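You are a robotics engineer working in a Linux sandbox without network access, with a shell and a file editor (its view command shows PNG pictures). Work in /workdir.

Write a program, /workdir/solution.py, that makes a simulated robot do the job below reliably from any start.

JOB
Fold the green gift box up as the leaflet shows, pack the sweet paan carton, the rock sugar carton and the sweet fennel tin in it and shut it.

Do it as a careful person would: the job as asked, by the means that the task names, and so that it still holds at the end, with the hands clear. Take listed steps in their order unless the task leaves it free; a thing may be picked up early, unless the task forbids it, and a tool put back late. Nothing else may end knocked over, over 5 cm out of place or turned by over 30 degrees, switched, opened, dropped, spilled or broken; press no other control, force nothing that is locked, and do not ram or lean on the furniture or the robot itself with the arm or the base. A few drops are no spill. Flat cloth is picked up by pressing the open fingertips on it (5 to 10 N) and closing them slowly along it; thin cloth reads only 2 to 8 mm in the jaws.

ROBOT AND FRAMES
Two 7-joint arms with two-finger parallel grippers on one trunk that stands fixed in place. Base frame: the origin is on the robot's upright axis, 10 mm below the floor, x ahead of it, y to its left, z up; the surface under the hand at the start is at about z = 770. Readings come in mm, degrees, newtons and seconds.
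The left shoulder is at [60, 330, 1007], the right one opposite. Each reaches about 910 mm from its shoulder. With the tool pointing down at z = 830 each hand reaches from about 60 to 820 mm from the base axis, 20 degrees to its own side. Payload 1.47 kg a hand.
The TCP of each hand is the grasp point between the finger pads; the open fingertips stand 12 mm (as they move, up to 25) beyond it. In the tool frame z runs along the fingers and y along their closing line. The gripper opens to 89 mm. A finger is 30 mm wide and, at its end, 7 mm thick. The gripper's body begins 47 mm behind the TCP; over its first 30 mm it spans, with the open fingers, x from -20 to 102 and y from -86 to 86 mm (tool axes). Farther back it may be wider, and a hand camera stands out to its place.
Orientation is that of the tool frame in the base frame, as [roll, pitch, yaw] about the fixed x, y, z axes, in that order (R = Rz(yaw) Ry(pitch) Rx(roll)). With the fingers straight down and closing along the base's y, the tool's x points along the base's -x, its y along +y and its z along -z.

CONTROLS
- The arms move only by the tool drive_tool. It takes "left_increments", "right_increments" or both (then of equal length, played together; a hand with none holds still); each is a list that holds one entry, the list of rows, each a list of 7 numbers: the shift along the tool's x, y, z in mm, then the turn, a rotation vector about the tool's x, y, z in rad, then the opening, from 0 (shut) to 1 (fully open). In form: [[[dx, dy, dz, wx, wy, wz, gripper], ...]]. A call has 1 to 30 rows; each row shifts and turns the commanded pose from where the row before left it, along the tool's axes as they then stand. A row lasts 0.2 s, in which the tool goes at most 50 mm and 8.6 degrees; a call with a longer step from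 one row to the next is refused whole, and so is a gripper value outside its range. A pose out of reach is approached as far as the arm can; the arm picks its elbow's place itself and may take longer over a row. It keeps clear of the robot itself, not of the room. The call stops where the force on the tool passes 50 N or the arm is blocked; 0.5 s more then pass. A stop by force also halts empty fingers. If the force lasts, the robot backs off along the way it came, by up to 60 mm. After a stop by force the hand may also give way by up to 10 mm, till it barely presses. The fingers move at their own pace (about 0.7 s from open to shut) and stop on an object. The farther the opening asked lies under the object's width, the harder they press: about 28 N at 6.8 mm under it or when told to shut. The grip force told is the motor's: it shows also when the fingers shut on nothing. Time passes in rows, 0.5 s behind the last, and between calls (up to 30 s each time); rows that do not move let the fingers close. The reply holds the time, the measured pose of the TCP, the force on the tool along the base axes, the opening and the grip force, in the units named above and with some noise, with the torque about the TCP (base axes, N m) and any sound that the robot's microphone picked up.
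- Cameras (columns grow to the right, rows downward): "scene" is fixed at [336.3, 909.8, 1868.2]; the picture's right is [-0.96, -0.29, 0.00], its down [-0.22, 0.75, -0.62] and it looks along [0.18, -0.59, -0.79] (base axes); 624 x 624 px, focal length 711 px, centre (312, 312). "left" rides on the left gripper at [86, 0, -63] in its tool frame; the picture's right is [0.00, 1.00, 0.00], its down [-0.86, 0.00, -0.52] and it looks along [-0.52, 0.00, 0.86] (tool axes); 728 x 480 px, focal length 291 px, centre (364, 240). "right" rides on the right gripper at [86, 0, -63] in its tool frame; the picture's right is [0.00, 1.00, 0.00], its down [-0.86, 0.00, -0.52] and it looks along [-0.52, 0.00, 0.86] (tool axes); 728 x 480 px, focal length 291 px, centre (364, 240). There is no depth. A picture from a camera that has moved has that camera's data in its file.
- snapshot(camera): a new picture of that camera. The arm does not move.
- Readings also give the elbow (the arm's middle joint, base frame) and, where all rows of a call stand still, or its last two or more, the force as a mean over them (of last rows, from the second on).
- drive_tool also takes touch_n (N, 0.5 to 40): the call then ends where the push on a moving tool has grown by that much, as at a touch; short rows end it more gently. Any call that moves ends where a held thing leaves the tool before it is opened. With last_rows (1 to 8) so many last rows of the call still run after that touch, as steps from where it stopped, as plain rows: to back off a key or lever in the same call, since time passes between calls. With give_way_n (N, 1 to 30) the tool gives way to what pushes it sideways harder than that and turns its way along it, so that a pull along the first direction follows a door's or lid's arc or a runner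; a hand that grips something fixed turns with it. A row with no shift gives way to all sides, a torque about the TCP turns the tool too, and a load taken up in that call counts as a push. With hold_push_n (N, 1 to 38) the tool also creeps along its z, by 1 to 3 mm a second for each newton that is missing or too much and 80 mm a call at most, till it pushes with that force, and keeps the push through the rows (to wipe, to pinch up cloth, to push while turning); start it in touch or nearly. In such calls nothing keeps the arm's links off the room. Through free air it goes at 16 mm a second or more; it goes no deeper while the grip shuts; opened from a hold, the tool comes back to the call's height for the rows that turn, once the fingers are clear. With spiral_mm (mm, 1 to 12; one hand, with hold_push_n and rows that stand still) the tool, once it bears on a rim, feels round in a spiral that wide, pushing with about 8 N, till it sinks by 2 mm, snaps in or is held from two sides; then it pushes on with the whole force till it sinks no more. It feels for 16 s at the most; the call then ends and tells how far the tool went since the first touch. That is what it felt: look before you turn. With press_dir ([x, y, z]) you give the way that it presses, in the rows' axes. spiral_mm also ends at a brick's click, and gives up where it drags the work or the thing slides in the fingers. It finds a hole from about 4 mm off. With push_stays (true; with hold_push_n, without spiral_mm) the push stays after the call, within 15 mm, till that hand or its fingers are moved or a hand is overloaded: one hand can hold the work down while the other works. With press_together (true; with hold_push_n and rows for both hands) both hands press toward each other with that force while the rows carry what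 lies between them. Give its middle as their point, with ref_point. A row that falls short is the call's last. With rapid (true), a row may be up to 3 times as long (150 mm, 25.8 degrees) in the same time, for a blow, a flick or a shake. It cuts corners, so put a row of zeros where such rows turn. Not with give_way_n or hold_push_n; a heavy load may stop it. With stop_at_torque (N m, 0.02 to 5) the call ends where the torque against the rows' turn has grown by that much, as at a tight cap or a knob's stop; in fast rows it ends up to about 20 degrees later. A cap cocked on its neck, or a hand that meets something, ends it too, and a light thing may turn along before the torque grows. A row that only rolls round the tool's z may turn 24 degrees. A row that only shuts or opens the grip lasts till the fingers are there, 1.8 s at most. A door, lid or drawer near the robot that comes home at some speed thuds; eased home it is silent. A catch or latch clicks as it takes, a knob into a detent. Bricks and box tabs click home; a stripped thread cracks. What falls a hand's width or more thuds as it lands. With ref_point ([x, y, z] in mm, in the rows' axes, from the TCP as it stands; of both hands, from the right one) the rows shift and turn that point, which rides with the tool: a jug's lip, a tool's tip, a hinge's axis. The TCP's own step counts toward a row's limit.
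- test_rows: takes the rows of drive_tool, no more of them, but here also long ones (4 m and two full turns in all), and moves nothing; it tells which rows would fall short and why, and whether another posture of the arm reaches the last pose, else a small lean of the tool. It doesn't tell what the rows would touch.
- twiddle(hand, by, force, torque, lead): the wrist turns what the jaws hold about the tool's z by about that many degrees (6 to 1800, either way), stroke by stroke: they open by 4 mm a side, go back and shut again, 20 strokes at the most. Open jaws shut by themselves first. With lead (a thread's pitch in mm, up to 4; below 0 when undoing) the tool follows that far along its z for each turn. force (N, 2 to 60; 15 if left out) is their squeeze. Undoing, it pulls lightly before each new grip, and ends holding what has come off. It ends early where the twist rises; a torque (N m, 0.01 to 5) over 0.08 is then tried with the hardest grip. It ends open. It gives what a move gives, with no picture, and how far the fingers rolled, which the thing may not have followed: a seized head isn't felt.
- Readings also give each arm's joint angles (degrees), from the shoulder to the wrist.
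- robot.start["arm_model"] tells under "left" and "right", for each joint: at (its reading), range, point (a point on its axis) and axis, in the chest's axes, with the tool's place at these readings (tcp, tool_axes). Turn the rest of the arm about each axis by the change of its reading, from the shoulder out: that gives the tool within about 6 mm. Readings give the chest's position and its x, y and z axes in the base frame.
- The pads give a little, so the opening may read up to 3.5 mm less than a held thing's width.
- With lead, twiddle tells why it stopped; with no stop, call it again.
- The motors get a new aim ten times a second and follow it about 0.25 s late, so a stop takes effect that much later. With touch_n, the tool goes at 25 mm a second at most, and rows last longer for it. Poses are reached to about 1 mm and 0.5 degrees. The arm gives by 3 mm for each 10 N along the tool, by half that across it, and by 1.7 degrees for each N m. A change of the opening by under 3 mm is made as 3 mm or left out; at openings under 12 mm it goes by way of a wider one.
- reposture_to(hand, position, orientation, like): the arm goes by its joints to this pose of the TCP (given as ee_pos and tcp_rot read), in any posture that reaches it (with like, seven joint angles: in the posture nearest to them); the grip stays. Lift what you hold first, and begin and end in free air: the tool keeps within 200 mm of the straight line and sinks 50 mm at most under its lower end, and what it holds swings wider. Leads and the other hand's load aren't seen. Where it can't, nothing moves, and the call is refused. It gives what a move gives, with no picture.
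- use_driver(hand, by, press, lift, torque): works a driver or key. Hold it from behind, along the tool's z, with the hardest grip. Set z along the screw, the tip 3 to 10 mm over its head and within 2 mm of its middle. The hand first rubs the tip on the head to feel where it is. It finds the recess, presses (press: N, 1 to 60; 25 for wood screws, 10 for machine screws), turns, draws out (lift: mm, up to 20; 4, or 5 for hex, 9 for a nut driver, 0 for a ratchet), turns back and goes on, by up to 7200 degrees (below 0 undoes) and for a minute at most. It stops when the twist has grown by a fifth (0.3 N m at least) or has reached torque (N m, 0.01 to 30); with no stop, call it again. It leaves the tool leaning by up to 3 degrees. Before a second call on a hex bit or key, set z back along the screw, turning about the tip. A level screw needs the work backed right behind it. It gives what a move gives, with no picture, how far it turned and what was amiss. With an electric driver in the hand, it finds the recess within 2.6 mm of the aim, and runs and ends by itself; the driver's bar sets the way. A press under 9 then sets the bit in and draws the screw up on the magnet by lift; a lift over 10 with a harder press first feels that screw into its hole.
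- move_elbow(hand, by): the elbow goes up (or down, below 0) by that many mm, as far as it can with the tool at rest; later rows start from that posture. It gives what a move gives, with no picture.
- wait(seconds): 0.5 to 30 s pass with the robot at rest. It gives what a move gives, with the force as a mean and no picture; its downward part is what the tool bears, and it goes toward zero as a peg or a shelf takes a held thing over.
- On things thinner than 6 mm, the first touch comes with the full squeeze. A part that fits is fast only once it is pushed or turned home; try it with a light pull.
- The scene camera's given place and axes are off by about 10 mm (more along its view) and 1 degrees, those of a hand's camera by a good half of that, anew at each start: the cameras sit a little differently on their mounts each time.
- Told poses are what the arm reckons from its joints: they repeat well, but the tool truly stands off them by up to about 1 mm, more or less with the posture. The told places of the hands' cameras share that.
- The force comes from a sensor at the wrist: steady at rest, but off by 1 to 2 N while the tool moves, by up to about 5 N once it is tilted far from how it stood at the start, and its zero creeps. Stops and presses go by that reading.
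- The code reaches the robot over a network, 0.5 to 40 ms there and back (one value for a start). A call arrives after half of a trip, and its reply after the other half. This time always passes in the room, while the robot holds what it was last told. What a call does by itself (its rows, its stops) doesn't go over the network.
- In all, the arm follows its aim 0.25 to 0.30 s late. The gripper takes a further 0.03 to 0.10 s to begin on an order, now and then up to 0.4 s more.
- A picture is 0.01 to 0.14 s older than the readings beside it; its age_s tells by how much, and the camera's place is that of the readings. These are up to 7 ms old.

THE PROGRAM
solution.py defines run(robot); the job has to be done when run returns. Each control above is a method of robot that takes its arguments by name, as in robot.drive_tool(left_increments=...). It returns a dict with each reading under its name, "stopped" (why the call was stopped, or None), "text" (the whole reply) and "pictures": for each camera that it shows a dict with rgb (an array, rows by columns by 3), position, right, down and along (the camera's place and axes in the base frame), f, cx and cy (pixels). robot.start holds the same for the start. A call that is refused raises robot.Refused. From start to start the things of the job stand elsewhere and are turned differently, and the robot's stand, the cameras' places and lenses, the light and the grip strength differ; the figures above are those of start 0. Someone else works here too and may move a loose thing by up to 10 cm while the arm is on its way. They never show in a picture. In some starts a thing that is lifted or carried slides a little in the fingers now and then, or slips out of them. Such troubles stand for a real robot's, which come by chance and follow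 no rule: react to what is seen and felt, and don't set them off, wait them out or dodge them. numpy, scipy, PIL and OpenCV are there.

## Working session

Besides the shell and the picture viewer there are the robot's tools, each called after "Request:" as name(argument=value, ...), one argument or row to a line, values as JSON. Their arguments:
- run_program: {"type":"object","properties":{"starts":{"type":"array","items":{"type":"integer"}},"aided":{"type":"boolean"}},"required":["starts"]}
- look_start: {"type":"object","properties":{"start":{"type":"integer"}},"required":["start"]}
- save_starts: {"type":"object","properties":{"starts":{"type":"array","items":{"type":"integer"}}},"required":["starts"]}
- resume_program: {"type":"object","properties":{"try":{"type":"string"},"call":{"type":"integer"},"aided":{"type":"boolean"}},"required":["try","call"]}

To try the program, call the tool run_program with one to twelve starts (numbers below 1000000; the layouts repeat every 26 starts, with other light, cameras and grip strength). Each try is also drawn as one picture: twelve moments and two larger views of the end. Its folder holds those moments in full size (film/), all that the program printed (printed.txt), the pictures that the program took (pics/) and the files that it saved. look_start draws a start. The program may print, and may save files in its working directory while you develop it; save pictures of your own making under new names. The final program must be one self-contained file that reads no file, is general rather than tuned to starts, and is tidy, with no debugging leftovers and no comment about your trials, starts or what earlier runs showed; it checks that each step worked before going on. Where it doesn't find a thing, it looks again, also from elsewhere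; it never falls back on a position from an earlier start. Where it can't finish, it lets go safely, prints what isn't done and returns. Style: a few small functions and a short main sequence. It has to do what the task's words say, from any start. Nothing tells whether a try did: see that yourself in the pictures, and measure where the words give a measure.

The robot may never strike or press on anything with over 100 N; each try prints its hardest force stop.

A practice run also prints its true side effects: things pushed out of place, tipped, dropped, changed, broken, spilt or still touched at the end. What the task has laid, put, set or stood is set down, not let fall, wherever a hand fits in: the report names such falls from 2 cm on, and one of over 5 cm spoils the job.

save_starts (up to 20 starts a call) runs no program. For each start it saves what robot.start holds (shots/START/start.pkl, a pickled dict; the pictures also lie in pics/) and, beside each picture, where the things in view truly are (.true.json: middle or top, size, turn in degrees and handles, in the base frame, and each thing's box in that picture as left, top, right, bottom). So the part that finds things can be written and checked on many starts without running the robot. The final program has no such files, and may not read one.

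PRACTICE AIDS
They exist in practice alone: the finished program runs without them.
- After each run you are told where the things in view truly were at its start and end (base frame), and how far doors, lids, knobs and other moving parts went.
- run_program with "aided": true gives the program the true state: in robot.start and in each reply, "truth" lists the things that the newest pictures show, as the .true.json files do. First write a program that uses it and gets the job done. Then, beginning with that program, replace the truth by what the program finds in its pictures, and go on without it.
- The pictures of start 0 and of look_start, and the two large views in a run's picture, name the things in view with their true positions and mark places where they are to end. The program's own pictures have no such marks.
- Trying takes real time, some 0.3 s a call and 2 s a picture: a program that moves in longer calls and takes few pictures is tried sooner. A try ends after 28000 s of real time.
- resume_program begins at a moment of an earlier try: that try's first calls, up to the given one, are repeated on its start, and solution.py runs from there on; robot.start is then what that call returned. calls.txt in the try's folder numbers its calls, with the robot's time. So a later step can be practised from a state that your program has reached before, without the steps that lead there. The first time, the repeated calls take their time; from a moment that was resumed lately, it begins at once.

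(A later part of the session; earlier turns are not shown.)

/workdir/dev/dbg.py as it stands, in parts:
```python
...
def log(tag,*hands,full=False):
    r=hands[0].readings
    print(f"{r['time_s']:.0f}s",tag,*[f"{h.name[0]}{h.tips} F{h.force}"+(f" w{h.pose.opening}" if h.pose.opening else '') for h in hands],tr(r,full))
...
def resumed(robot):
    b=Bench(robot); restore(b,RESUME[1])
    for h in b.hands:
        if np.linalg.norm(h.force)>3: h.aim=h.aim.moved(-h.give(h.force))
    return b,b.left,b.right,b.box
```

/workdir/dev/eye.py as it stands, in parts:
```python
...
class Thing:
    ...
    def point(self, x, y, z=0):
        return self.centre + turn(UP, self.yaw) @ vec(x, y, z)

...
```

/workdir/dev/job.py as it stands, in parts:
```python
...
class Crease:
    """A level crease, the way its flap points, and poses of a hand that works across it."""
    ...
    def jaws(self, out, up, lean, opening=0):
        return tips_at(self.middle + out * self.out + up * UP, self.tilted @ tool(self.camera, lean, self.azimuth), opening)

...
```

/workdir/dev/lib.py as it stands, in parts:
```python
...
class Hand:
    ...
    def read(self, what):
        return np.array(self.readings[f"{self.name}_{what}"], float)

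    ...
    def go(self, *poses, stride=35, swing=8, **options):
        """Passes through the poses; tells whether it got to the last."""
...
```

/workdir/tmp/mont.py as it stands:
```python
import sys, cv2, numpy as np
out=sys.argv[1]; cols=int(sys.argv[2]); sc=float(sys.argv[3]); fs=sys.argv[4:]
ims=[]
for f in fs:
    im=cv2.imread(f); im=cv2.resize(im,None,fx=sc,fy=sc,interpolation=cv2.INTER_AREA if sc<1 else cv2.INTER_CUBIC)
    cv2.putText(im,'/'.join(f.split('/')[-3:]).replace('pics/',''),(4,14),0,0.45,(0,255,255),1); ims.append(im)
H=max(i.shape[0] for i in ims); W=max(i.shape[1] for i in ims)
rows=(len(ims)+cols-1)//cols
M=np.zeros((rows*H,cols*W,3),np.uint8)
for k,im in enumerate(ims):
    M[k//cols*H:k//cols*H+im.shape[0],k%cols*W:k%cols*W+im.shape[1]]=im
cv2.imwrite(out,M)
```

```bash
cd /workdir && cat dev/job.py
```

```text
# ---------------------------------------------------------------- folding

class Crease:
    """A level crease, the way its flap points, and poses of a hand that works across it."""

    def __init__(self, middle, azimuth, camera=15, tilt=0):
        self.middle, self.azimuth, self.out = middle + 15 * abs(sin(tilt)) * UP, azimuth, toward(azimuth)
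        self.camera = camera + wrap(azimuth + 90 - camera, 180)
        self.tilted = turn(toward(self.camera + 90), tilt)

    def jaws(self, out, up, lean, opening=0):
        return tips_at(self.middle + out * self.out + up * UP, self.tilted @ tool(self.camera, lean, self.azimuth), opening)

    def pusher(self, out, up, lean):
        """Shut fingers with their leading edge at this place."""
        return self.jaws(out + THICK * cos(lean), up - THICK * sin(lean), lean)

    def under(self, angle, radius, lean):
        """The pusher on the outer face of the flap when that stands at this angle."""
        return self.pusher(radius * cos(angle) + 1.5 * sin(angle), 1.5 + radius * sin(angle) - 1.5 * cos(angle), lean)

    def sweep(self, first, last, radius, lean):
        return [self.under(a, radius, lean) for a in np.linspace(first, last, int(abs(last - first) / 9) + 2)]


def pin(hand, point, axes, against=0, force=26):
    """Holds the card down on the table with shut fingers."""
    over = tips_at(point + (15 * abs(axes[2, 0]) + THICK * abs(axes[2, 1]) + 3) * UP, axes)
    hand.go(over.moved(90 * UP), over.moved(12 * UP), over.moved(6 * UP), over.moved(2 * UP))
    if not (hand.press(-8 * UP) and hand.press(6 * against - force * UP)):
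        raise Trouble("the card can't be held down")
    log('pin', hand)  #D


def meet_edge(hand, crease, length):
    """Slides a fingertip along the table till it pushes on the cut edge of a flat flap."""
    hand.go(crease.pusher(length + 6, 80, -3), crease.pusher(length + 6, 7, -3))
    hand.sync()
    hand.go(crease.pusher(length + 6, 0.5, -3), stride=4)
    hand.press(-5 * UP)
    level = hand.tips[2]
    for step in (11, 3, 3, 3, 3):
        hand.shift(-step * crease.out, stride=2.5)
        if hand.tips[2] > level + 1.5:
            break
        if hand.force @ crease.out > 10:
            crease.middle = crease.middle + hand.pose.place - crease.pusher(length, 0, -3).place
            return True
    log('no edge', hand)  #D
    hand.ease_off(20)
    return False


def pry_up(hand, crease, length):
    """Bends a flat flap up by friction on its edge, so that a finger fits under it."""
    if not meet_edge(hand, crease, length):
        return False
    log('edge', hand)  #D
    path = []
    for angle in np.linspace(0, 42, 13):
        along = crease.out * cos(angle) + UP * sin(angle)
        across = UP * cos(angle) - crease.out * sin(angle)
        lead = hand.give(-14 * along + 3.5 * min(1, angle / 12) * across)
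        path.append(crease.under(angle, length, 0.4 * angle - 3).moved(lead))
    hand.go(*path)
    log('pried', hand)  #D
    held = np.linalg.norm(hand.force) > 4
    hand.go(crease.under(38, length + 3, 15), crease.under(22, length + 5, 20), crease.pusher(length + 4, 6, 25), stride=8)
    return held


def lift(hand, crease, length, angle):
    """Gets a finger under a flat flap and pushes it up to this angle."""
    if not any(pry_up(hand, crease, length) for _ in range(3)):
        raise Trouble("a flap doesn't come up")
    hand.go(crease.pusher(length - 5, 6, 25), crease.under(20, length - 7, 28),
            *crease.sweep(32, angle, length - 10, 28), stride=7)


def fold_over(hand, crease, length, angle, dwell):
    """Folds a flat flap over to this angle and lets it spring back."""
    lift(hand, crease, length, angle)
    hand.wait(dwell)
    log('over', hand)  #D
    hand.go(*crease.sweep(angle, angle - 58, length - 10, 28)[::2],
            crease.pusher(length, 45, 28), crease.pusher(45, 80, 20))


def fold_ear(hand, crease, end):
    """Sweeps the ear at one end (+1 or -1) of a raised side inward and pinches it against the side."""
    along = end * toward(crease.azimuth + 90)

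    def pose(beyond, inside, opening=0, height=15):
        return crease.jaws(height * sin(7) - inside, height + inside * sin(7), 7, opening).moved((68.2 + beyond) * along)

    hand.go(pose(50, -35, 0, 90), pose(50, -35), pose(50, -15), pose(38, 10), pose(18, 24), stride=20)
    hand.go(pose(22, 24), *[pose(22, 2, 50)] * 4, stride=5)
    hand.go(pose(0, 2, 50), pose(-25, 8, 38), pose(-25, 4, 12), stride=10)
    hand.wait(1)
    log('ear', hand)  #D
    hand.go(*[pose(-25, 8, 38)] * 3, pose(22, 8, 38), pose(22, 8, 38, 90), stride=20)


# ---------------------------------------------------------------- moving the box

def drag(bench, spot):
    """Drags the flat blank under the fingertips."""
    box, left = bench.box, bench.left
    for _ in range(3):
        by = vec(spot.x, spot.y, box.state["z"]) - box.centre
        if np.linalg.norm(by) < 18:
            return
        bench.stand_by(bench.right, aside=260 + max(0, -by[1]))
        pin(left, box.point(0, 30), tool(15), force=12)
        left.shift(1.1 * by, stride=6)
        left.ease_off()
        box.state.update(x=spot.x, y=spot.y)
        bench.check("the flat box is lost")


def nudge_round(bench, by):
    """Turns a blank that lies crosswise by pushing on the edge of its left end."""
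    box, left = bench.box, bench.left
    end = np.sign(cos(box.yaw))
    edge, along = (117, 200) if end > 0 else (129, -88)
    sign, pivot = end * np.sign(by), box.point(0, 53 - 135 * end)
    start = Crease(box.point(sign * edge, along), box.yaw + 90 - 90 * sign, -by).pusher(8, 0.5, -3)
    left.go(start.moved(80 * UP), start.moved(7 * UP))
    left.go(start, stride=4)
    left.press(-3 * UP)
    place, axes, _ = left.aim.moved(-8 * sign * toward(box.yaw))
    left.go(*[Pose(pivot + turn(UP, a) @ (place - pivot), turn(UP, a) @ axes, 0) for a in np.linspace(0, by, 12)], stride=8)
    log('nudged', left)  #D
    left.ease_off()
    x, y, _ = pivot + turn(UP, by) @ (box.centre - pivot)
    box.state.update(x=x, y=y, yaw=box.yaw + by)
    bench.check("the flat box is lost")


def way(bench, spot, by, room):
    """Places and turns that lead the box to a spot, around the board."""
    box, path = bench.box, []
    for t in np.linspace(0, 1, 13)[1:]:
        centre, yaw = box.centre + t * (vec(spot.x, spot.y, box.state["z"]) - box.centre), box.yaw + t * by
        while bench.clearance(centre, yaw, room) < 5:
            centre[1] += 4
        path.append((centre, yaw))
    return path


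def slide(bench, spot, side):
    """Slides the box to a spot by a raised side (at 0 or 180 degrees in its frame)."""
    box, left = bench.box, bench.left

    def hold(centre, yaw, opening=0, up=22):
        crease = Crease(centre + 81.5 * toward(yaw + side), yaw + side, camera + yaw - box.yaw)
        return crease.jaws(up * sin(5), 1.5 + up, 5, opening)

    for _ in range(5):
        by = wrap(spot.yaw - box.yaw)
        if abs(by) < 5 and np.linalg.norm(box.centre[:2] - spot[1:3]) < 15:
            return
        by = by / 2 if abs(by) > 110 else by
        camera = wrap(box.yaw + 90 + by / 2, 180) - by / 2
        path = way(bench, spot, by, (130, -175, 285))
        bench.stand_by(bench.right, vec(480, min(spot.y, box.centre[1]), box.centre[2]), 360)
        left.go(hold(box.centre, box.yaw, 40, 95), hold(box.centre, box.yaw, 40))
        if left.jaws_to(0) > 0.8:
            log('grip', left)  #D
            left.go(*[hold(*place) for place in path], stride=15, swing=4)
            log('slid', left)  #D
            (x, y, _), yaw = path[-1]
            box.state.update(x=x, y=y, yaw=yaw)
        left.jaws_to(40)
        left.shift(70 * UP)
        bench.check("the box is lost")
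    raise Trouble("the box can't be slid into place")


def on_front_wall(centre, yaw, tipped=0, opening=0, up=22):
    """The hold on the double front wall, with the box tipped about its back crease."""
    tipping = turn(toward(yaw), -tipped)
    tips = centre + 71.5 * toward(yaw + 90) + 1.5 * UP + tipping @ (139.7 * toward(yaw - 90) + up * UP)
    return tips_at(tips, tipping @ tool(yaw, 15, yaw), opening)


def grip_front_wall(bench, tipped):
    box, left = bench.box, bench.left
    left.go(*[on_front_wall(box.centre, box.yaw, tipped, 45, up) for up in (120, 85, 22)])
    return 6 < left.jaws_to(0) < 14


# ---------------------------------------------------------------- the leaflet's steps

def side_to_the_left(yaw):
    return 0 if sin(yaw) > 0 else 180


def side_needs(side, worker, pin_wrist):
    sign = cos(side)
    work = [(sign * x, y) for x, y in ((262, 0), (150, 118), (150, -118), (90, 86), (90, -86))]
    hold = [(sign * pin_wrist[0], sign * pin_wrist[1])]
    borne = [(sign * 140, 0), (-sign * 45, 0), (0, 60)]
    return Needs(*((work, hold) if worker == "left" else (hold, work)), borne, (140, -175, 285))


def fold_side(bench, side):
    """Folds the side at 0 or 180 degrees in the box's frame up, and its two ears in."""
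    box, name, other = bench.box, *(("left", "right") if side else ("right", "left"))
    azimuth = wrap(box.yaw + side)
    worker = bench.left if azimuth > 0 else bench.right
    holder, out = worker.mate, toward(azimuth)
    back, lean = (25, 11) if box.state[f"{other} side"] > 45 else (45, 30)
    folds = {f"{name} side": 81, f"{name} back ear": 92, f"{name} front ear": 92}
    for again in range(3):
        crease = Crease(box.point(81.5 * cos(side), 0), box.yaw + side, 0)
        pin(holder, box.centre - back * out, tool(crease.camera, lean, holder.side * (145 - abs(azimuth) / 2)), out)
        if not again:
            fold_over(worker, crease, 49, 158, 4)
        fold_ear(worker, crease, 1)
        fold_ear(worker, crease, -1)
        bench.stand_by(worker)
        holder.ease_off()
        if bench.look(**folds):
            return
    raise Trouble(f"the {name} side or its ears don't stay folded")


def turn_lengthwise(bench):
    """The arms get in each other's way over a blank that lies crosswise."""
    box = bench.box
    for _ in range(3):
        azimuth = wrap(box.yaw - 75, 180) + 75
        if 22 < azimuth < 135:
            return
        needs = Needs([(135, 53), (-135, 53)], [(0, 53 - 250 * cos(box.yaw))], [(175, 53), (-175, 53)], (130, -185, 300))
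        drag(bench, bench.best_spot(needs, [box.yaw]))
        nudge_round(bench, (45 if azimuth < 75 else 115) - azimuth)
    raise Trouble("the flat box can't be turned")


def fold_first_side(bench):
    yaw = bench.box.yaw
    side = side_to_the_left(yaw)
    pin_wrist = 135 * toward(-145 - wrap(yaw + side) / 2) - vec(45, 0, 0)
    drag(bench, bench.best_spot(side_needs(side, "left", pin_wrist), [yaw]))
    fold_side(bench, side)


def fold_second_side(bench):
    side = 180 - side_to_the_left(bench.box.yaw)
    spot = min(bench.best_spot(side_needs(side, "right", (-77, 0)), [a - side for a in (-90, -75, -60)]),
               bench.best_spot(side_needs(side, "left", (-75, 15)), [a - side for a in (90, 105, 120)]))
    slide(bench, spot, 180 - side)
    fold_side(bench, side)


def on_inner_wall(front, inner, radius=35):
    """A point on the inner wall's face, from the front crease, at these angles of the two walls."""
    top, end = front + min(inner / 4, 20), front + inner
    return (49.1 * cos(front) + 6.7 * cos(top) + radius * cos(end) + 1.5 * sin(end),
            49.1 * sin(front) + 6.7 * sin(top) + radius * sin(end) - 1.5 * cos(end) + 1.5)


def raise_front_wall(bench):
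    """Lifts the inner wall and draws the front wall up by it."""
    box, left = bench.box, bench.left
    pin(bench.right, box.point(0, 22), tool(box.yaw - 90, 25, box.yaw + 155), toward(box.yaw - 90))
    lift(left, Crease(box.point(0, -121.5), box.yaw - 90, 90), 52.5, 55)
    log('lifted', left)  #D
    crease = Crease(box.point(20, -71.5), box.yaw - 90, 90, 15)
    left.go(*[crease.pusher(*on_inner_wall(0, a), 25) for a in (65, 75, 85)], stride=7)
    log('L', left)  #D
    left.go(*[crease.pusher(*on_inner_wall(a, 85), 25 - 0.29 * a) for a in np.linspace(8, 87, 10)], stride=8)
    log('up', left)  #D
    return crease


def lock_inner_wall(bench, crease):
    """Rolls the inner wall over the ears between the jaws and presses its tabs home."""
    box, left, right = bench.box, bench.left, bench.right

    def astride(inner, outer, height):
        return crease.jaws((inner + outer) / 2, height, 0, outer - inner)

    left.go(*[astride(*p) for p in ((-26, 16, 64), (-31, 16, 54), (-31, 12, 46), (-28, 10, 38), (-22, 8, 29))], stride=3)
    log('rolled', left, right)  #D
    left.go(astride(-22, 8, 13), astride(-14, 1, 13), *[astride(-5, -5, 13)] * 4, stride=3)
    log('shut', left, right)  #D
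    if not 6 < left.pose.opening < 14:
        raise Trouble("the inner wall doesn't fold down")
    right.ease_off(70)
    axes, top = tool(box.yaw - 90, 30, box.yaw + 175), box.point(-50, -66)
    right.go(tips_at(box.point(-50, 20, 80), axes), tips_at(top + 75 * UP, axes), tips_at(top + 59 * UP, axes))
    for _ in range(3):
        left.jaws_to(13)
        left.jaws_to(9.3)
        for force in (8, 18, 28, 36):
            right.press(-force * (UP + crease.out / 7))
        right.wait(1)
        log('pressed', left, right)  #D
        left.jaws_to(0)
        right.ease_off(10)
        if left.clicks + right.clicks >= 2:
            break
    right.shift(60 * UP)
    left.jaws_to(30)
    left.shift(70 * UP)


def fold_front(bench):
    needs = Needs([(0, -298), (90, -245), (90, -60)], [(-185, -54), (-104, 70)], [(0, 60)], (95, -175, 285))
    slide(bench, bench.best_spot(needs, [90, 100, 110, 120]), side_to_the_left(bench.box.yaw))
    lock_inner_wall(bench, raise_front_wall(bench))
    bench.check("the front wall isn't locked", front=89, top=87, inner=92, **{"left side": 90, "right side": 90})


def fold_back(bench):
    """Folds the back wall by tipping the box onto it, which leaves the lid flat on the table."""
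    box, left = bench.box, bench.left
    needs = Needs([(248, 200), (0, 425), (70, 50)], [(-136, 145), (-248, 200), (-103, 200)],
                  [(125, 200), (-125, 215), (-15, 300)], (135, -75, 295))
    for _ in range(3):
        spot = bench.best_spot(needs, [50, 60, 70])
        bench.stand_by(bench.right, vec(480, min(spot.y, box.centre[1]), box.centre[2]), 330)
        held = grip_front_wall(bench, 0)
        if held:
            path = way(bench, spot, wrap(spot.yaw - box.yaw), (110, -75, 285))
            centre, yaw = path[-1]
            left.go(*[on_front_wall(*place, max(0, 5 * i - 30)) for i, place in enumerate(path)], stride=15, swing=4)
            log('moved', left)  #D
            held = left.go(*[on_front_wall(centre, yaw, a) for a in np.linspace(25, 90, 12)])
            left.wait(6)
            log('tipped', left); print(left.read('joint angles'))  #D
            left.go(*[on_front_wall(centre, yaw, a) for a in np.linspace(90, 47, 10)])
            held = held and left.pose.opening > 6
            box.state.update(x=centre[0], y=centre[1], yaw=yaw)
        left.jaws_to(40)
        left.shift(-55 * left.aim.axes[:, 2])
        left.shift(60 * UP)
        box.on_its_back = held
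        bench.check("the back wall doesn't fold", back=41 * held)
        if held:
            return
    raise Trouble("the box slips out of the fingers")


def fold_wings_and_flap(bench):
    """The flap is only creased: its spring is what keeps the lid shut."""
    box, left, right = bench.box, bench.left, bench.right
    middle = box.point(0, 187)
    pin(right, box.point(-25, 175), tool(box.yaw - 90, 25, box.yaw - 165), toward(box.yaw + 45))
    fold_over(left, Crease(box.point(77, 200), box.yaw), 40, 164, 2)
    fold_over(left, Crease(box.point(0, 253.7), box.yaw + 90), 40, 95, 1)
    bench.stand_by(left, middle)
    right.ease_off()
    bench.check("the right wing or the flap doesn't fold", flap=48, **{"right wing": 90})
    pin(left, box.point(25, 185), tool(box.yaw - 90, 12, box.yaw), toward(box.yaw + 180))
    fold_over(right, Crease(box.point(-77, 200), box.yaw + 180), 40, 166, 2)
    bench.stand_by(right, middle)
    left.ease_off(130)
    bench.check("the left wing doesn't fold", **{"left wing": 90})


def set_upright(bench):
    """Sets the box back on its base, its front toward the sweets."""
    box, left = bench.box, bench.left
    needs = Needs([(0, 390), (70, -68)], [(0, -190), (0, -75)], [(85, 72), (-85, 72), (-85, -72)], (85, -85, 72))
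    spot = bench.best_spot(needs, [0, 10, 20])
    bench.stand_by(bench.right, vec(480, min(spot.y, box.centre[1]), box.centre[2]), 360)
    tipped, path = box.state["back"], way(bench, spot, wrap(spot.yaw - box.yaw), (85, -75, 72))
    if not grip_front_wall(bench, tipped):
        raise Trouble("the front wall can't be gripped")
    left.go(*[on_front_wall(*place, tipped * (1 - t ** 2)) for t, place in zip(np.linspace(0.3, 1, 12), path)], stride=20)
    log('down', left)  #D
    left.jaws_to(40)
    left.shift(200 * UP)
    (x, y, _), yaw = path[-1]
    box.on_its_back = False
    bench.check("the box doesn't stand on its base", x=x, y=y, yaw=yaw)


# ---------------------------------------------------------------- packing and shutting

SLOTS = ((-40, 2), (30, 33), (30, -22))


def find_sweet(bench, hand, sweet, about, radius):
    """Looks for a sweet around a point, from several sides if need be."""
    zone = np.linalg.norm(PLAN - about[:2], axis=2) < radius
    for camera in (15, 70, -40):
        hand.hover(about, camera, 0, 150)
        views = [View(hand)]
        sweet.state["z"] = bench.box.state["z"] + 8
        match = sweet.search(views, zone)
        on_board = np.all(abs((sweet.centre - bench.board.centre) @ turn(UP, bench.board.yaw))[:2] < (100, 80))
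        sweet.state["z"] = bench.box.state["z"] + 8 * on_board
        share = sweet.fit(views, {"x": 15, "y": 15, "yaw": 8})
        print(f'match {match:.2f}', camera, end=' '); report(sweet, views, share)  #D
        if match > 0.5 and share > 0.65:
            return True
    return False


def pick_up(hand, sweet):
    width = 2 * max(y for _, y in sweet.outline)
    camera = 40 + wrap(sweet.yaw - 40, 180) if len(sweet.outline) == 4 else 60
    grasp = tips_at(sweet.centre + 7 * UP, tool(camera), width)._replace(opening=width + 22)
    hand.go(grasp.moved(100 * UP), grasp.moved(24 * UP))
    if hand.go(grasp, stride=5, touch_n=8):
        hand.jaws_to(width + 6)
        hand.jaws_to(width - 3)
        log('grip %.1f' % hand.read('grip_force'), hand)  #D
    hand.shift(66 * UP, stride=20)
    return hand.read("grip_force") > 2


def put_in(hand, box, slot):
    down = tips_at(box.point(*slot, 3 + 7), tool(box.yaw + 90), hand.aim.opening)
    if not hand.go(down.moved(70 * UP), stride=25) or hand.read("grip_force") < 2:
        return False
    hand.go(down.moved(12 * UP), stride=10)
    hand.go(down, stride=3)
    log('set %.1f' % hand.read('grip_force'), hand)  #D
    hand.jaws_to(down.opening + 9)
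    hand.shift(90 * UP, stride=20)
    return True


def pack(bench):
    box = bench.box
    for sweet, slot in zip(bench.sweets, SLOTS):
        for _ in range(4):
            if not find_sweet(bench, bench.right, sweet, bench.board.centre, 240):
                raise Trouble(f"the {sweet.name} isn't to be seen")
            far = max(np.linalg.norm((p - bench.right.shoulder)[:2]) for p in (sweet.centre, box.point(*slot))) > 695
            hand = bench.left if far else bench.right
            bench.stand_by(hand.mate, sweet.centre if far else box.centre, 300)
            if pick_up(hand, sweet) and put_in(hand, box, slot):
                break
        else:
            raise Trouble(f"the {sweet.name} can't be put in")
        bench.check("the box is lost")


def on_lid(box, back, lid, radius):
    """The pusher on the lid's outer face, at these angles of back wall and lid."""
    slope = back + lid
    return Crease(box.point(0, 71.5), box.yaw + 90).pusher(
        49.1 * cos(back) + radius * cos(slope) + 1.5 * sin(slope),
        49.1 * sin(back) + radius * sin(slope) - 1.5 * cos(slope) + 1.5, 35)


def in_front(box, y, z, lean):
    return tips_at(box.point(0, y, z), tool(box.yaw - 90, lean, box.yaw - 90))


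def swing_lid_over(box, left, right):
    """The right hand steadies the box, the left one swings back wall and lid up and the wings in."""
    right.go(in_front(box, -125, 110, 25), in_front(box, -100, 62, 25), in_front(box, -73, 58, 25))
    right.go(in_front(box, -73, 53, 25), stride=3)
    right.press(-7 * UP)
    behind = [on_lid(box, back, 0, 135) for back in (27, 38, 46, 54)]
    behind = [pose.moved(15 * pose.axes[:, 2]) for pose in behind]
    left.go(behind[0].moved(110 * UP), *behind, *[on_lid(box, back, 0, 118) for back in (62, 70, 78, 86)],
            *[on_lid(box, 90, lid, 118 - 1.2 * lid) for lid in range(4, 53, 8)], stride=20)
    log('up', left, right)  #D
    right.go(in_front(box, -73, 58, 25), in_front(box, -112, 76, 15), in_front(box, -112, 77, 0))
    left.go(on_lid(box, 90, 60, 55), on_lid(box, 90, 66, 55), stride=8)


def tuck_flap(box, left, right):
    """Bends the flap just far enough to pass behind the front wall, and lowers the lid till it is caught there."""
    def on_flap(slope):
        return in_front(box, -66.6 - 40 * cos(slope), max(54, 91.7 - 40 * sin(slope)), 0)

    right.go(*[on_flap(slope) for slope in range(14, 78, 7)], stride=4)
    for slope in (82, 87, 92, 98):
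        right.go(on_flap(slope), stride=4)
        log('tucked', left, right)  #D
        left.go(on_lid(box, 90, 72, 55), on_lid(box, 90, 80, 55), stride=2)
        log('in', left, right)  #D
        if left.force[2] < 12:
            break
        left.go(on_lid(box, 90, 67, 55), stride=4)
    right.go(in_front(box, -95, 56, 0), in_front(box, -120, 130, 25))


def shut(bench):
    box, left, right = bench.box, bench.left, bench.right
    for _ in range(3):
        swing_lid_over(box, left, right)
        tuck_flap(box, left, right)
        left.go(on_lid(box, 90, 85, 55), on_lid(box, 90, 90, 55), stride=2, touch_n=15)
        left.press(-15 * UP)
        left.wait(6)
        log('home', left)  #D
        left.ease_off()
        left.wait(3)
        if bench.look(back=90, lid=92, flap=88) and box.state["lid"] > 85:
            return
        if not any(bench.look(back=back, lid=lid, flap=55) for back, lid in ((52, 45), (80, 58), (88, 75))):
            break
    raise Trouble("the lid doesn't stay shut")
```

```bash
cd /workdir && ls runs | tail -8 && cat tmp/ed.py && grep -n "== fold_front" -A22 runs/048_start14/printed.txt | cut -c1-220 && grep -n "== fold_front" -A25 runs/048_start3/printed.txt | cut -c1-220
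```

```text
044_start17
045_start9
046_start9
047_start1
048_start10
048_start14
048_start23
048_start3
def edit(name,*pairs):
    p=f'/workdir/dev/{name}.py'; s=open(p).read()
    for a,b in zip(pairs[::2],pairs[1::2]):
        if isinstance(a,tuple):
            i=s.index(a[0]); j=s.index(a[1],i+1) if a[1] else len(s); s=s[:i]+b+s[j:]
        else:
            assert s.count(a)==1,(s.count(a),a); s=s.replace(a,b)
    open(p,'w').write(s)
37:== fold_front 211.8
38-spot [108.4 472.  168.  120. ]
39-219s grip l[441.8 241.7 790.3] F[0.3 0.  0.4] w2.9 Rside:85 [464, 161, 769] y105 t0
40-222s slid l[430.8 239.9 790.4] F[-0.5  0.2  4.5] w2.9 [472, 167, 770] y120 t0
41-229s SEE gift box 0.92 [0, 0] [472.2 167.8 767.5] 119.6 err[0.2 0.8] -0.4 b-1 l2 rs84 ls83 | Rside:84
42-236s pin r[453.1 158.8 773. ] F[-4.3 -6.8 26.9] [472, 168, 769] y120 t0
43-244s edge l[628.2 257.3 768.4] F[12.   5.   0.8] [472, 169, 769] y120 t0
44-247s pried l[616.4 250.5 800.4] F[9.9 5.1 6.4] in:26 top:17
45-252s lifted l[607.  245.7 804.1] F[5.4 1.8 3. ] Fwall:2 in:38 top:18
46-254s L l[583.7 253.  809.7] F[ 4.5 -0.2  2.7] [471, 171, 769] y122 t0 in:63 lid:-1
47-258s up l[500.3 205.8 835.8] F[ 1.5 -0.5  3.1] Fwall:85 in:68 top:17
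48-263s rolled l[516.7 215.6 808.9] F[-9.5 -1.  20.7] w32.6 r[452.8 161.3 773.3] F[-2.2 -1.5 24.3] Fwall:89 LFear:89 Lside:83 in:108 top:21
49-266s shut l[520.5 216.8 793.7] F[-8.9 -0.3 21.8] w17.3 r[453.2 161.4 773.3] F[-1.5 -0.8 23.8] Fwall:90 LFear:90 Lside:87 Rside:87 [472, 172, 769] y122 t0 in:116 top:50
50-Stopped: the inner wall doesn't fold down. Not done: fold front, fold back, fold wings and flap, set upright, pack, shut
37:== fold_front 205.9
38-spot [387.1 448.  176.  110. ]
39-212s grip l[445.5 225.6 785. ] F[0.2 0.  0.7] w2.7 Lside:85 [465, 145, 763] y-76 t0
40-218s slid l[527.  264.5 785.6] F[0.1 0.2 0.6] w2.7 Lside:84 [447, 241, 764] y-163 t0
41-226s SEE gift box 0.83 [0, 0] [446.8 241.2 761.6] 196.9 err[-0.2  0.2] -0.1 b1 l-1 rs84 ls83 | [447, 241, 763] y-163 t0
42-234s grip l[525.6 264.8 785.4] F[0.  0.  0.7] w2.7 [445, 240, 763] y-163 t0
43-240s slid l[475.5  98.  785.8] F[0.1 0.2 0.5] w2.7 Lside:85 RFear:91 [446, 177, 763] y110 t0
44-248s SEE gift box 0.86 [0, 0] [446.3 177.1 761.6] 109.2 err[0.3 0.1] -0.8 b0 l1 rs83 ls86 | Lside:84
45-254s pin r[426.2 173.2 767.1] F[-3.5 -5.8 25.6] [447, 179, 763] y110 t0
46-262s edge l[616.2 238.8 762.7] F[11.8  2.3  0.5] 
47-265s pried l[602.5 233.7 795.4] F[9.7 4.7 6.9] [446, 180, 763] y110 t0 in:27 top:18
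48-270s lifted l[592.9 232.  797.5] F[5.7 1.8 3.8] Fwall:1 in:38 top:20
49-272s L l[570.3 241.1 803.7] F[ 3.3 -0.3  3. ] Fwall:2 [445, 183, 763] y112 t0 in:63
50-276s up l[479.9 209.6 828.1] F[ 1.1 -1.6  3.8] Fwall:86 in:67 top:19
51-281s rolled l[498.9 216.5 802.5] F[-10.4   1.3  25.1] w32.0 r[425.2 176.3 767.3] F[-3.4 -0.5 23.2] Fwall:89 RFear:89 Rside:83 [446, 183, 763] y112 t0 in:108 top:24
52-284s shut l[506.1 217.3 778.6] F[ 4.8 -3.1  2.4] w10.0 r[425.9 176.6 767.3] F[-3.   0.6 22.7] Fwall:91 Lside:88 RFear:90 Rside:88 in:122 top:57
53-   !! ['heard: click, click']
54-297s pressed l[503.1 218.  776.8] F[-0.4  2.4  0.7] w9.5 r[524.8 152.9 815.1] F[ 4.3 -5.  34.3] Fwall:90 Lside:89 Rside:89 [442, 187, 763] y109 t0 in:99 top:81
55-reposture left [-118.    55.4  131.3  143.9  -53.3   70.9   54.1]
56-318s SEE gift box 0.95 [0, 0] [442.9 187.  761.6] 108.5 err[0.9 0. ] -0.5 f88 t87 i92 b-1 l2 rs91 ls92 | Fwall:89 in:92 top:88
57-== fold_back 317.8
58-spot [224.2 600.  208.   50. ]
59-331s moved l[634.5 177.2 843.3] F[-0.7 -0.2  2.2] w9.5 Bwall:17 Fwall:90 [595, 214, 797] y50 t23 in:93 lid:6
60-340s tipped l[528.4 266.4 904.5] F[-0.1  0.1  2.3] w9.5 Bwall:88 LBear:91 RBear:91 [545, 255, 836] y50 t89 lid:2 top:87
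61-[-80.3  29.4  55.2 143.   88.4  65.9 -71.9]
62-reposture left [-71.5 -24.1  47.9 133.5  28.1  48.  -24.6]
```

```bash
cd /workdir && cat dev/t18_ok.py | head -80; grep -v "^ " runs/038_*/printed.txt | cut -c1-200 | tail -22
```

```text
def run(robot):
    left,right=setup(robot); box=Box(left,752.0)
    az=box.yaw-90; out=toward(az)
    c=Crease(box.point(0,-71.5),az,90)
    left.go(c.pusher(95,6,25),*[c.pusher(*on_inner_wall(0,a,35),25) for a in np.linspace(15,50,4)],stride=7)
    c=Crease(box.point(20,-71.5),az,90,15)
    left.go(*[c.pusher(*on_inner_wall(0,a,35),25) for a in (65,75,85)],stride=7); log('L',left)
    left.go(*[c.pusher(*on_inner_wall(a,85,35),25-a*.29) for a in np.linspace(8,87,10)],stride=8); log('up',left)
    def straddle(inner,outer,z): return c.jaws((inner+outer)/2,z,0,outer-inner)
    left.go(*[straddle(*p) for p in ((-26,16,64),(-31,16,54),(-31,12,46),(-28,10,38),(-22,8,29))],stride=3); log('rolled',left,right)
    left.go(straddle(-22,8,13),stride=3); log('deep',left,right)
    left.go(straddle(-14,1,13),*[straddle(-5,-5,13)]*4,stride=3); log('shut',left,right)
    right.ease_off(70)
    ax=tool(box.yaw-90,30,box.yaw+175)
    right.go(tips_at(box.point(-50,20,80),ax),tips_at(box.point(-50,-66,75),ax),tips_at(box.point(-50,-66,59),ax)); log('over',left,right)
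    left.go(*[left.aim._replace(opening=13)]*2); log('13',left); print(left.read('grip_force'))
    left.go(*[left.aim._replace(opening=9.3)]*2); log('9',left); print(left.read('grip_force'))
    for f in (8,18,28):
        right.press(-f*UP-f/7*out); log(f,left,right)
    right.wait(2); log('w',left,right)
    right.press(-36*UP-5*out); log(36,left,right)
    left.go(*[left.aim._replace(opening=0)]*2); log('0',left); print(left.read('grip_force'))
    right.ease_off(40); log('off',left,right)
    left.go(*[straddle(-16,8,12)]*3); log('open',left)
    left.picture(); right.picture()
176s L l[615.8 249.7 793.9] F[ 3.5 -1.6  1.3] Fwall:2 [486, 199, 754] y107 t0 in:63 top:17
180s up l[523.9 227.  820.1] F[ 0.7 -1.3  2.1] Fwall:84 in:69 top:16
185s rolled l[542.6 231.9 789.9] F[-7.4 -0.1 12.8] w31.2 r[463.3 189.2 757.7] F[-3.9  0.4 21.1] Fwall:90 LFear:90 Lside:84 RFear:90 Rside:85 in:116 top:21
187s deep l[543.1 231.2 773. ] F[-5.6 -2.2 10.4] w30.8 r[463.4 189.2 757.7] F[-3.9  0.4 21.4] Lside:86 Rside:86 top:39
189s shut l[547.5 232.4 768. ] F[ 0.5 -2.8  0.7] w9.6 r[463.8 189.4 757.6] F[-3.9  0.1 21.7] Fwall:91 Lside:88 Rside:88 [487, 199, 754] y107 t0 in:122 top:58
192s over l[547.  232.6 768.4] F[-0.6 -0.3  2. ] w9.2 r[565.9 165.5 811. ] F[-0.2  0.4 -1. ] Bwall:-1 Fwall:90 [485, 202, 754] y105 t0 in:120 top:59
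193s 13 l[546.6 233.1 767.3] F[-0.5 -0.1 -0.4] w14.4 Bwall:0 [487, 203, 754] y105 t0 in:121 top:51
2.3
194s 9 l[546.7 233.1 767.3] F[-0.3 -0.1 -0.2] w12.0 [485, 203, 754] y104 t0 top:54
3.7
197s 8 l[546.8 233.5 767. ] F[ 0.9  0.5 -0.3] w9.6 r[565.  165.4 807.7] F[-1.  -1.9  8.1] [485, 202, 754] y105 t0 in:120 top:59
198s 18 l[546.6 233.5 766.7] F[ 0.7  1.3 -0.3] w9.2 r[565.  165.7 807.3] F[ 0.3 -1.9 17.9] in:119 top:61
199s 28 l[546.6 233.5 766.7] F[ 0.7  1.7 -0.2] w9.6 r[564.3 165.7 805.2] F[-0.2 -5.  26.3] Lside:89 Rside:89 [484, 202, 754] y105 t0 in:99 top:81
202s w l[546.5 233.5 766.7] F[ 0.7  2.  -0.3] w9.6 r[564.3 165.8 805.2] F[-0.1 -4.9 26.3] 
206s 36 l[546.5 232.7 768.4] F[ 0.5  1.2 -1.6] w9.6 r[563.6 165.5 804. ] F[ 2.  -5.3 35. ] in:89 top:92
207s 0 l[546.7 232.7 768.4] F[-2.3  0.7 -0.2] w9.6 Lside:90 Rside:90 in:88
27.7
209s off l[547.6 232.6 768.5] F[-0.2  0.1  0.8] w9.6 r[561.8 164.9 841.8] F[-0.3  0.1 -1.1] [485, 202, 754] y105 t0
210s open l[547.1 233.4 767.3] F[-0.3 -0.2 -0.1] w24.4 Fwall:89 top:91
```

```bash
cd /workdir && python3 - <<'E'
import re
s=open('mk').read()
s=s.replace("d=glob.glob(f'runs/{int(a[0]):03d}_*')[0]","n,_,k=a[0].partition(':'); d=glob.glob(f'runs/{int(n):03d}_start{k or \"*\"}')[0]")
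open('mk','w').write(s)
s=open('dev/dbg.py').read()
s=s.replace("SEEN={}\n","""SEEN={}
import builtins
def print(*a,**k):
    with open('log.txt','a') as f: builtins.print(*a,**k,file=f)
    if a and str(a[0]).startswith(('Stopped','The gift')): builtins.print(*a)
""")
open('dev/dbg.py','w').write(s)
E
ls runs/048_start14 runs/048_start14/film; tail -8 runs/048_start14/calls.txt | cut -c1-200; grep -n "== fold_front" -A22 runs/048_start10/printed.txt | cut -c1-220;  grep -n " L l" -A6 runs/047_start1/printed.txt | cut -c1-220
```

```text
runs/048_start14:
calls.txt
film
film.png
looks.pkl
pics
printed.txt
solution.py
states.pkl

runs/048_start14/film:
00_0s.png
01_18s.png
02_38s.png
03_55s.png
04_73s.png
05_94s.png
06_107s.png
07_132s.png
08_160s.png
09_196s.png
10_234s.png
11_276s.png
125 253.9 s drive_tool
126 258.5 s drive_tool
127 263.4 s drive_tool
128 266.4 s drive_tool
129 269.0 s drive_tool
130 271.6 s drive_tool
131 273.9 s drive_tool
132 275.7 s drive_tool
42:== fold_front 239.9
43-spot [963.7 488.  152.  120. ]
44-246s grip l[514.7 225.8 777.9] F[-0.1  0.2  0.2] w2.9 Rside:85
45-249s slid l[444.9 224.5 777.9] F[-0.2  0.3  0. ] w2.9 Bwall:-1 [487, 152, 756] y120 t0
46-256s SEE gift box 0.88 [0, 0] [488.3 151.7 754.1] 119.9 err[ 1.3 -0.3] -0.1 b-1 l1 rs84 ls83 | Rside:84
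47-263s pin r[469.7 141.8 760.7] F[-3.7 -5.4 24.2] Bwall:0 lid:-1
48-270s edge l[643.4 242.  754.5] F[9.5 3.6 2. ] [487, 153, 756] y120 t0
49-273s pried l[630.6 234.5 786.6] F[10.3  5.9  6.2] in:28 top:16
50-278s lifted l[622.5 231.  789.1] F[5.5 3.7 3.4] Fwall:1 in:39 top:17
51-279s L l[599.2 237.  796.2] F[ 3.9 -0.2  1.7] Fwall:2 [485, 155, 756] y122 t0 in:63 top:16
52-284s up l[516.1 190.1 822.3] F[ 1.1 -0.4  2.6] Fwall:85 [486, 155, 756] y122 t0 in:69
53-289s rolled l[532.3 199.5 794.2] F[-8.6 -0.1 18.5] w32.4 r[469.5 143.9 760.5] F[-3.6 -1.9 24.1] Fwall:89 LFear:89 Lside:84 RFear:90 in:112 top:21
54-292s shut l[538.9 200.8 772.9] F[ 2.1 -2.6  4.4] w10.0 r[470.3 144.5 760.6] F[-2.8 -1.1 23.8] Fwall:91 LFear:90 Lside:87 Rside:87 [487, 156, 756] y122 t0 in:123 top:56
55-   !! ['heard: click, click']
56-304s pressed l[538.2 202.5 772.4] F[0.9 2.8 0.1] w9.6 r[570.2 141.3 806.9] F[ 0.6 -4.5 34.7] Fwall:90 Lside:89 Rside:89 [485, 159, 756] y120 t0 in:91 top:89
57-   !! ['heard: thud']
58-316s SEE gift box 0.01 [0, 443] [483.8 160.2 754.1] 116.9 err[417.8 -84.8] 44.9 f89 t87 i92 b-1 l1 rs90 ls90 | [66, 245, 80] y72 t156
59-316s SEE gift box 0.00 [0, 0] [176.    0.  754.1] 66.0 err[ 110. -245.] -6.0 f89 t87 i92 b-1 l1 rs90 ls90 | 
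60-320s SEE gift box 0.04 [0, 0] [500.8 156.  754.1] 121.0 err[434.8 -89. ] 49.0 f89 t87 i92 b-1 l1 rs90 ls90 | 
61-320s SEE gift box 0.00 [0, 0] [404.  348.  754.1] 72.0 err[338. 103.] 0.0 f89 t87 i92 b-1 l1 rs90 ls90 | 
62-325s SEE gift box 0.04 [0, 1424] [489.1 161.1 754.1] 121.3 err[424.1 -83.9] 49.3 f89 t87 i92 b-1 l1 rs90 ls90 | [65, 245, 80] y72 t156
63-325s SEE gift box 0.00 [0, 0] [ 296.  -208.   754.1] 132.0 err[ 231. -453.] 60.0 f89 t87 i92 b-1 l1 rs90 ls90 | 
64-Stopped: the front wall isn't locked. Not done: fold front, fold back, fold wings and flap, set upright, pack, shut
50:284s L l[585.1 259.5 804.6] F[ 4.8 -0.5  2.7] Fwall:3 [467, 173, 763] y124 t0 in:24 top:44
51-289s up l[501.8 210.9 829.9] F[ 1.  -1.2  2.9] Fwall:76 [468, 173, 763] y124 t0 in:22 top:64
52-294s rolled l[516.4 220.1 794. ] F[-2.7 -4.2  0.7] w30.4 r[449.8 161.4 766.6] F[-3.1 -0.3 21.5] Fwall:87 LFear:90 Lside:90 RFear:90 Rside:90 in:100 top:51
53-297s shut l[520.2 221.3 777.5] F[-2.9 -4.3  1.2] w10.1 r[451.4 162.1 766.5] F[-1.3  1.8 20. ] Fwall:90 [470, 173, 763] y123 t0 in:110 top:70
54-310s pressed l[521.  222.3 777.5] F[ 0.6  1.3 -1. ] w10.5 r[554.9 162.4 815. ] F[ 3.7 -4.8 34.4] Rside:89 [469, 177, 763] y121 t0 in:109
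55-   !! ['heard: click, click']
56-323s pressed l[520.7 222.4 777.6] F[ 0.3  1.1 -0.9] w9.4 r[550.6 163.4 812.7] F[ 3.6 -5.3 35. ] Lside:89 [468, 177, 763] y121 t0 in:90 top:91
```

```bash
cd /workdir && cat > dev/exp.py <<'E'

def run(robot):
    b,left,right,box=resumed(robot)
    box.state.update(x=472.2,y=167.8,yaw=119.6)
    crease = Crease(box.point(20, -71.5), box.yaw - 90, 90, 15)
    def astride(inner, outer, height):
        return crease.jaws((inner + outer) / 2, height, 0, outer - inner)
    left.aim=astride(-22,8,29)
    def L(t):
        p=(left.tips-crease.middle); log(f"{t} out{p@crease.out:.1f} up{p[2]:.1f} g{left.read('grip_force'):.1f} T{left.read('torque')*1000}",left)
    L('r'); robot.snapshot(camera='left'); robot.snapshot(camera='right')
    for h in (24,19,13):
        left.go(astride(-22,8,h),stride=3); L(h)
    robot.snapshot(camera='left')
    left.go(astride(-14,1,13),stride=3); L('14')
    left.go(*[astride(-5,-5,13)]*4,stride=3); L('shut')
    robot.snapshot(camera='left'); robot.snapshot(camera='right')
    for i in range(2):
        left.go(*[astride(-19,5,13)]*3); L('open')
        left.go(*[astride(-5,-5,13)]*4); L('shut')
E
./mk 48:14 fold_front exp
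```

```text
runs/048_start14 call 100
```

Request:
resume_program(
  try="048_start14",
  call=127,
  aided=true,
)

```text
start 14: the program ran to its end; ended at 275 s after 14 calls; force stops 0; side effects: giftbox is still touched; giftbox front is still touched; giftbox inner is still touched; picture: runs/049_start14/film.png
truly, at the start (base frame, mm): green gift box middle [669.0, 254.0, 769.0], turned 50.0 degrees; sweet paan carton middle [572.0, -111.0, 786.0], turned 62.0 degrees; green gift box inside top [668.0, 255.0, 771.0], turned 50.0 degrees; rock sugar carton middle [638.0, -163.0, 786.0], turned 62.0 degrees; sweet fennel tin middle [680.0, -63.0, 786.0], turned 62.0 degrees; green gift box left lid wing middle [462.0, 304.0, 769.0], turned to 0.0 degrees (shut 90.0, open 0.0); green gift box left back ear middle [528.0, 235.0, 769.0], turned to 0.0 degrees (shut 90.0, open 0.0); green gift box left side middle [601.0, 173.0, 769.0], turned to -0.0 degrees (shut 90.0, open 0.0); green gift box lid middle [526.0, 375.0, 769.0], turned to 0.0 degrees (shut 90.0, open 0.0); green gift box back wall middle [596.0, 316.0, 769.0], turned to -0.0 degrees (shut 90.0, open 0.0); green gift box lid flap middle [461.0, 431.0, 769.0], turned to 0.0 degrees (shut 90.0, open 0.0); sweets board middle [624.0, -99.0, 772.0], turned 62.0 degrees; green gift box left front ear middle [675.0, 110.0, 769.0], turned to -0.0 degrees (shut 90.0, open 0.0); green gift box right lid wing middle [586.0, 450.0, 769.0], turned to 0.0 degrees (shut 90.0, open 0.0); green gift box right back ear middle [665.0, 397.0, 769.0], turned to 0.0 degrees (shut 90.0, open 0.0); green gift box front wall middle [743.0, 192.0, 769.0], turned to -0.0 degrees (shut 90.0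, open 0.0)
truly, at the end (base frame, mm): green gift box middle [472.0, 172.0, 769.0], turned 122.0 degrees; sweet paan carton middle [572.0, -111.0, 786.0], turned 62.0 degrees; green gift box inside top [470.0, 171.0, 771.0], turned 122.0 degrees; rock sugar carton middle [638.0, -163.0, 786.0], turned 62.0 degrees; sweet fennel tin middle [680.0, -63.0, 786.0], turned 62.0 degrees; green gift box inner wall middle [527.0, 206.0, 798.0], turned to 121.6 degrees (shut 90.0, open 0.0); green gift box wall top middle [530.0, 207.0, 820.0], turned to 57.7 degrees (shut 90.0, open 0.0); green gift box front wall middle [532.0, 209.0, 794.0], turned to 90.6 degrees (shut 90.0, open 0.0); green gift box right front ear middle [502.0, 253.0, 795.0], turned to 90.0 degrees (shut 90.0, open 0.0); green gift box left back ear middle [443.0, 89.0, 795.0], turned to 90.6 degrees (shut 90.0, open 0.0); green gift box back wall middle [390.0, 121.0, 769.0], turned to 0.2 degrees (shut 90.0, open 0.0); green gift box right back ear middle [385.0, 183.0, 795.0], turned to 90.3 degrees (shut 90.0, open 0.0); green gift box left side middle [515.0, 102.0, 794.0], turned to 87.8 degrees (shut 90.0, open 0.0); green gift box right side middle [428.0, 242.0, 794.0], turned to 87.7 degrees (shut 90.0, open 0.0); green gift box lid middle [312.0, 73.0, 769.0], turned to -0.6 degrees (shut 90.0, open 0.0); green gift box left lid wing middle [360.0, -10.0, 769.0], turned to 0.0 degrees (shut 90.0, open 0.0)
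truly, parts that move: green gift box left lid wing turns from 90 (shut) to 0 (open) degrees: 0 at the start, 0 to 0 on the way, 0 at the end; green gift box left back ear turns from 90 (shut) to 0 (open) degrees: 0 at the start, -37 to 169.4 on the way, 90.6 at the end; green gift box left side turns from 90 (shut) to 0 (open) degrees: -0 at the start, -0 to 149 on the way, 87.8 at the end; green gift box lid turns from 90 (shut) to 0 (open) degrees: 0 at the start, -0.6 to 0 on the way, -0.6 at the end; green gift box back wall turns from 90 (shut) to 0 (open) degrees: -0 at the start, -1 to 0.2 on the way, 0.2 at the end; green gift box lid flap turns from 90 (shut) to 0 (open) degrees: 0 at the start, 0 to 0 on the way, -0 at the end; green gift box left front ear turns from 90 (shut) to 0 (open) degrees: -0 at the start, -37.1 to 169 on the way, 90 at the end; green gift box right lid wing turns from 90 (shut) to 0 (open) degrees: 0 at the start, 0 to 0.1 on the way, 0.1 at the end
```

```bash
cd /workdir && cat $(find runs/049_start14 -name log.txt) | cut -c1-200; ls runs/049_start14/pics; python3 tmp/mont.py tmp/m.png 2 1 $(ls runs/049_start14/pics/*.png | tail -5 | head -4)
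```

```text
263s r out-9.2 up37.4 g6.1 T[-100.  770.  -50.] l[516.9 215.4 808.8] F[-9.5 -1.  20.7] w32.6 Fwall:89 LBear:91 LFear:89 Lside:83 RBear:90 RFear:90 Rside:84 [471, 171, 769] y122 t0 in:108 lid:-1 top:21
264s 24 out-7.2 up33.7 g4.9 T[-40. 670. -40.] l[518.5 216.5 805.2] F[-8.2  1.  20.6] w32.3 Lside:84 in:110 top:27
266s 19 out-7.7 up27.1 g3.8 T[-150.  540.    0.] l[518.7 215.1 798.6] F[-5.  -1.2 16.2] w32.0 LFear:90 Lside:85 Rside:85 in:112 top:34
266s 13 out-8.5 up16.7 g2.5 T[-140.  310.   40.] l[518.1 214.6 788.1] F[-2.7 -2.8  8.9] w31.4 Lside:86 Rside:86 [471, 172, 769] y122 t0 in:113 top:41
267s 14 out-6.6 up13.6 g11.8 T[-220.   50.  260.] l[519.5 215.9 785. ] F[ 1.7 -1.8  1.9] w17.9 Fwall:90 Lside:87 Rside:87 [472, 172, 769] y122 t0 in:120 top:48
269s shut out-2.7 up13.1 g16.3 T[-330. -140.  460.] l[522.9 218.  784.6] F[3.7 0.7 1.3] w9.9 Fwall:91 Lside:88 Rside:88 in:121 top:58
271s open out-7.4 up12.2 g1.4 T[-70. 100.  10.] l[518.1 216.8 783.6] F[-1.1 -1.8  0.2] w24.3 Fwall:89 in:115 top:46
272s shut out-2.7 up12.3 g19.9 T[-200. -100.  500.] l[522.3 219.  783.8] F[2.7 2.1 0.6] w9.6 Fwall:91 in:122 top:58
273s open out-7.4 up13.6 g1.0 T[-90. 130. -10.] l[518.7 215.8 785. ] F[-0.5 -1.8  0.8] w24.0 Fwall:89 in:115 top:47
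275s shut out-2.4 up12.6 g19.7 T[-240. -130.  490.] l[523.  218.3 784.1] F[4.8 0.4 0.5] w9.6 Fwall:91 in:122 top:58
160_left.json
160_left.png
161_right.json
161_right.png
165_left.json
165_left.png
168_left.json
168_left.png
169_right.json
169_right.png
```

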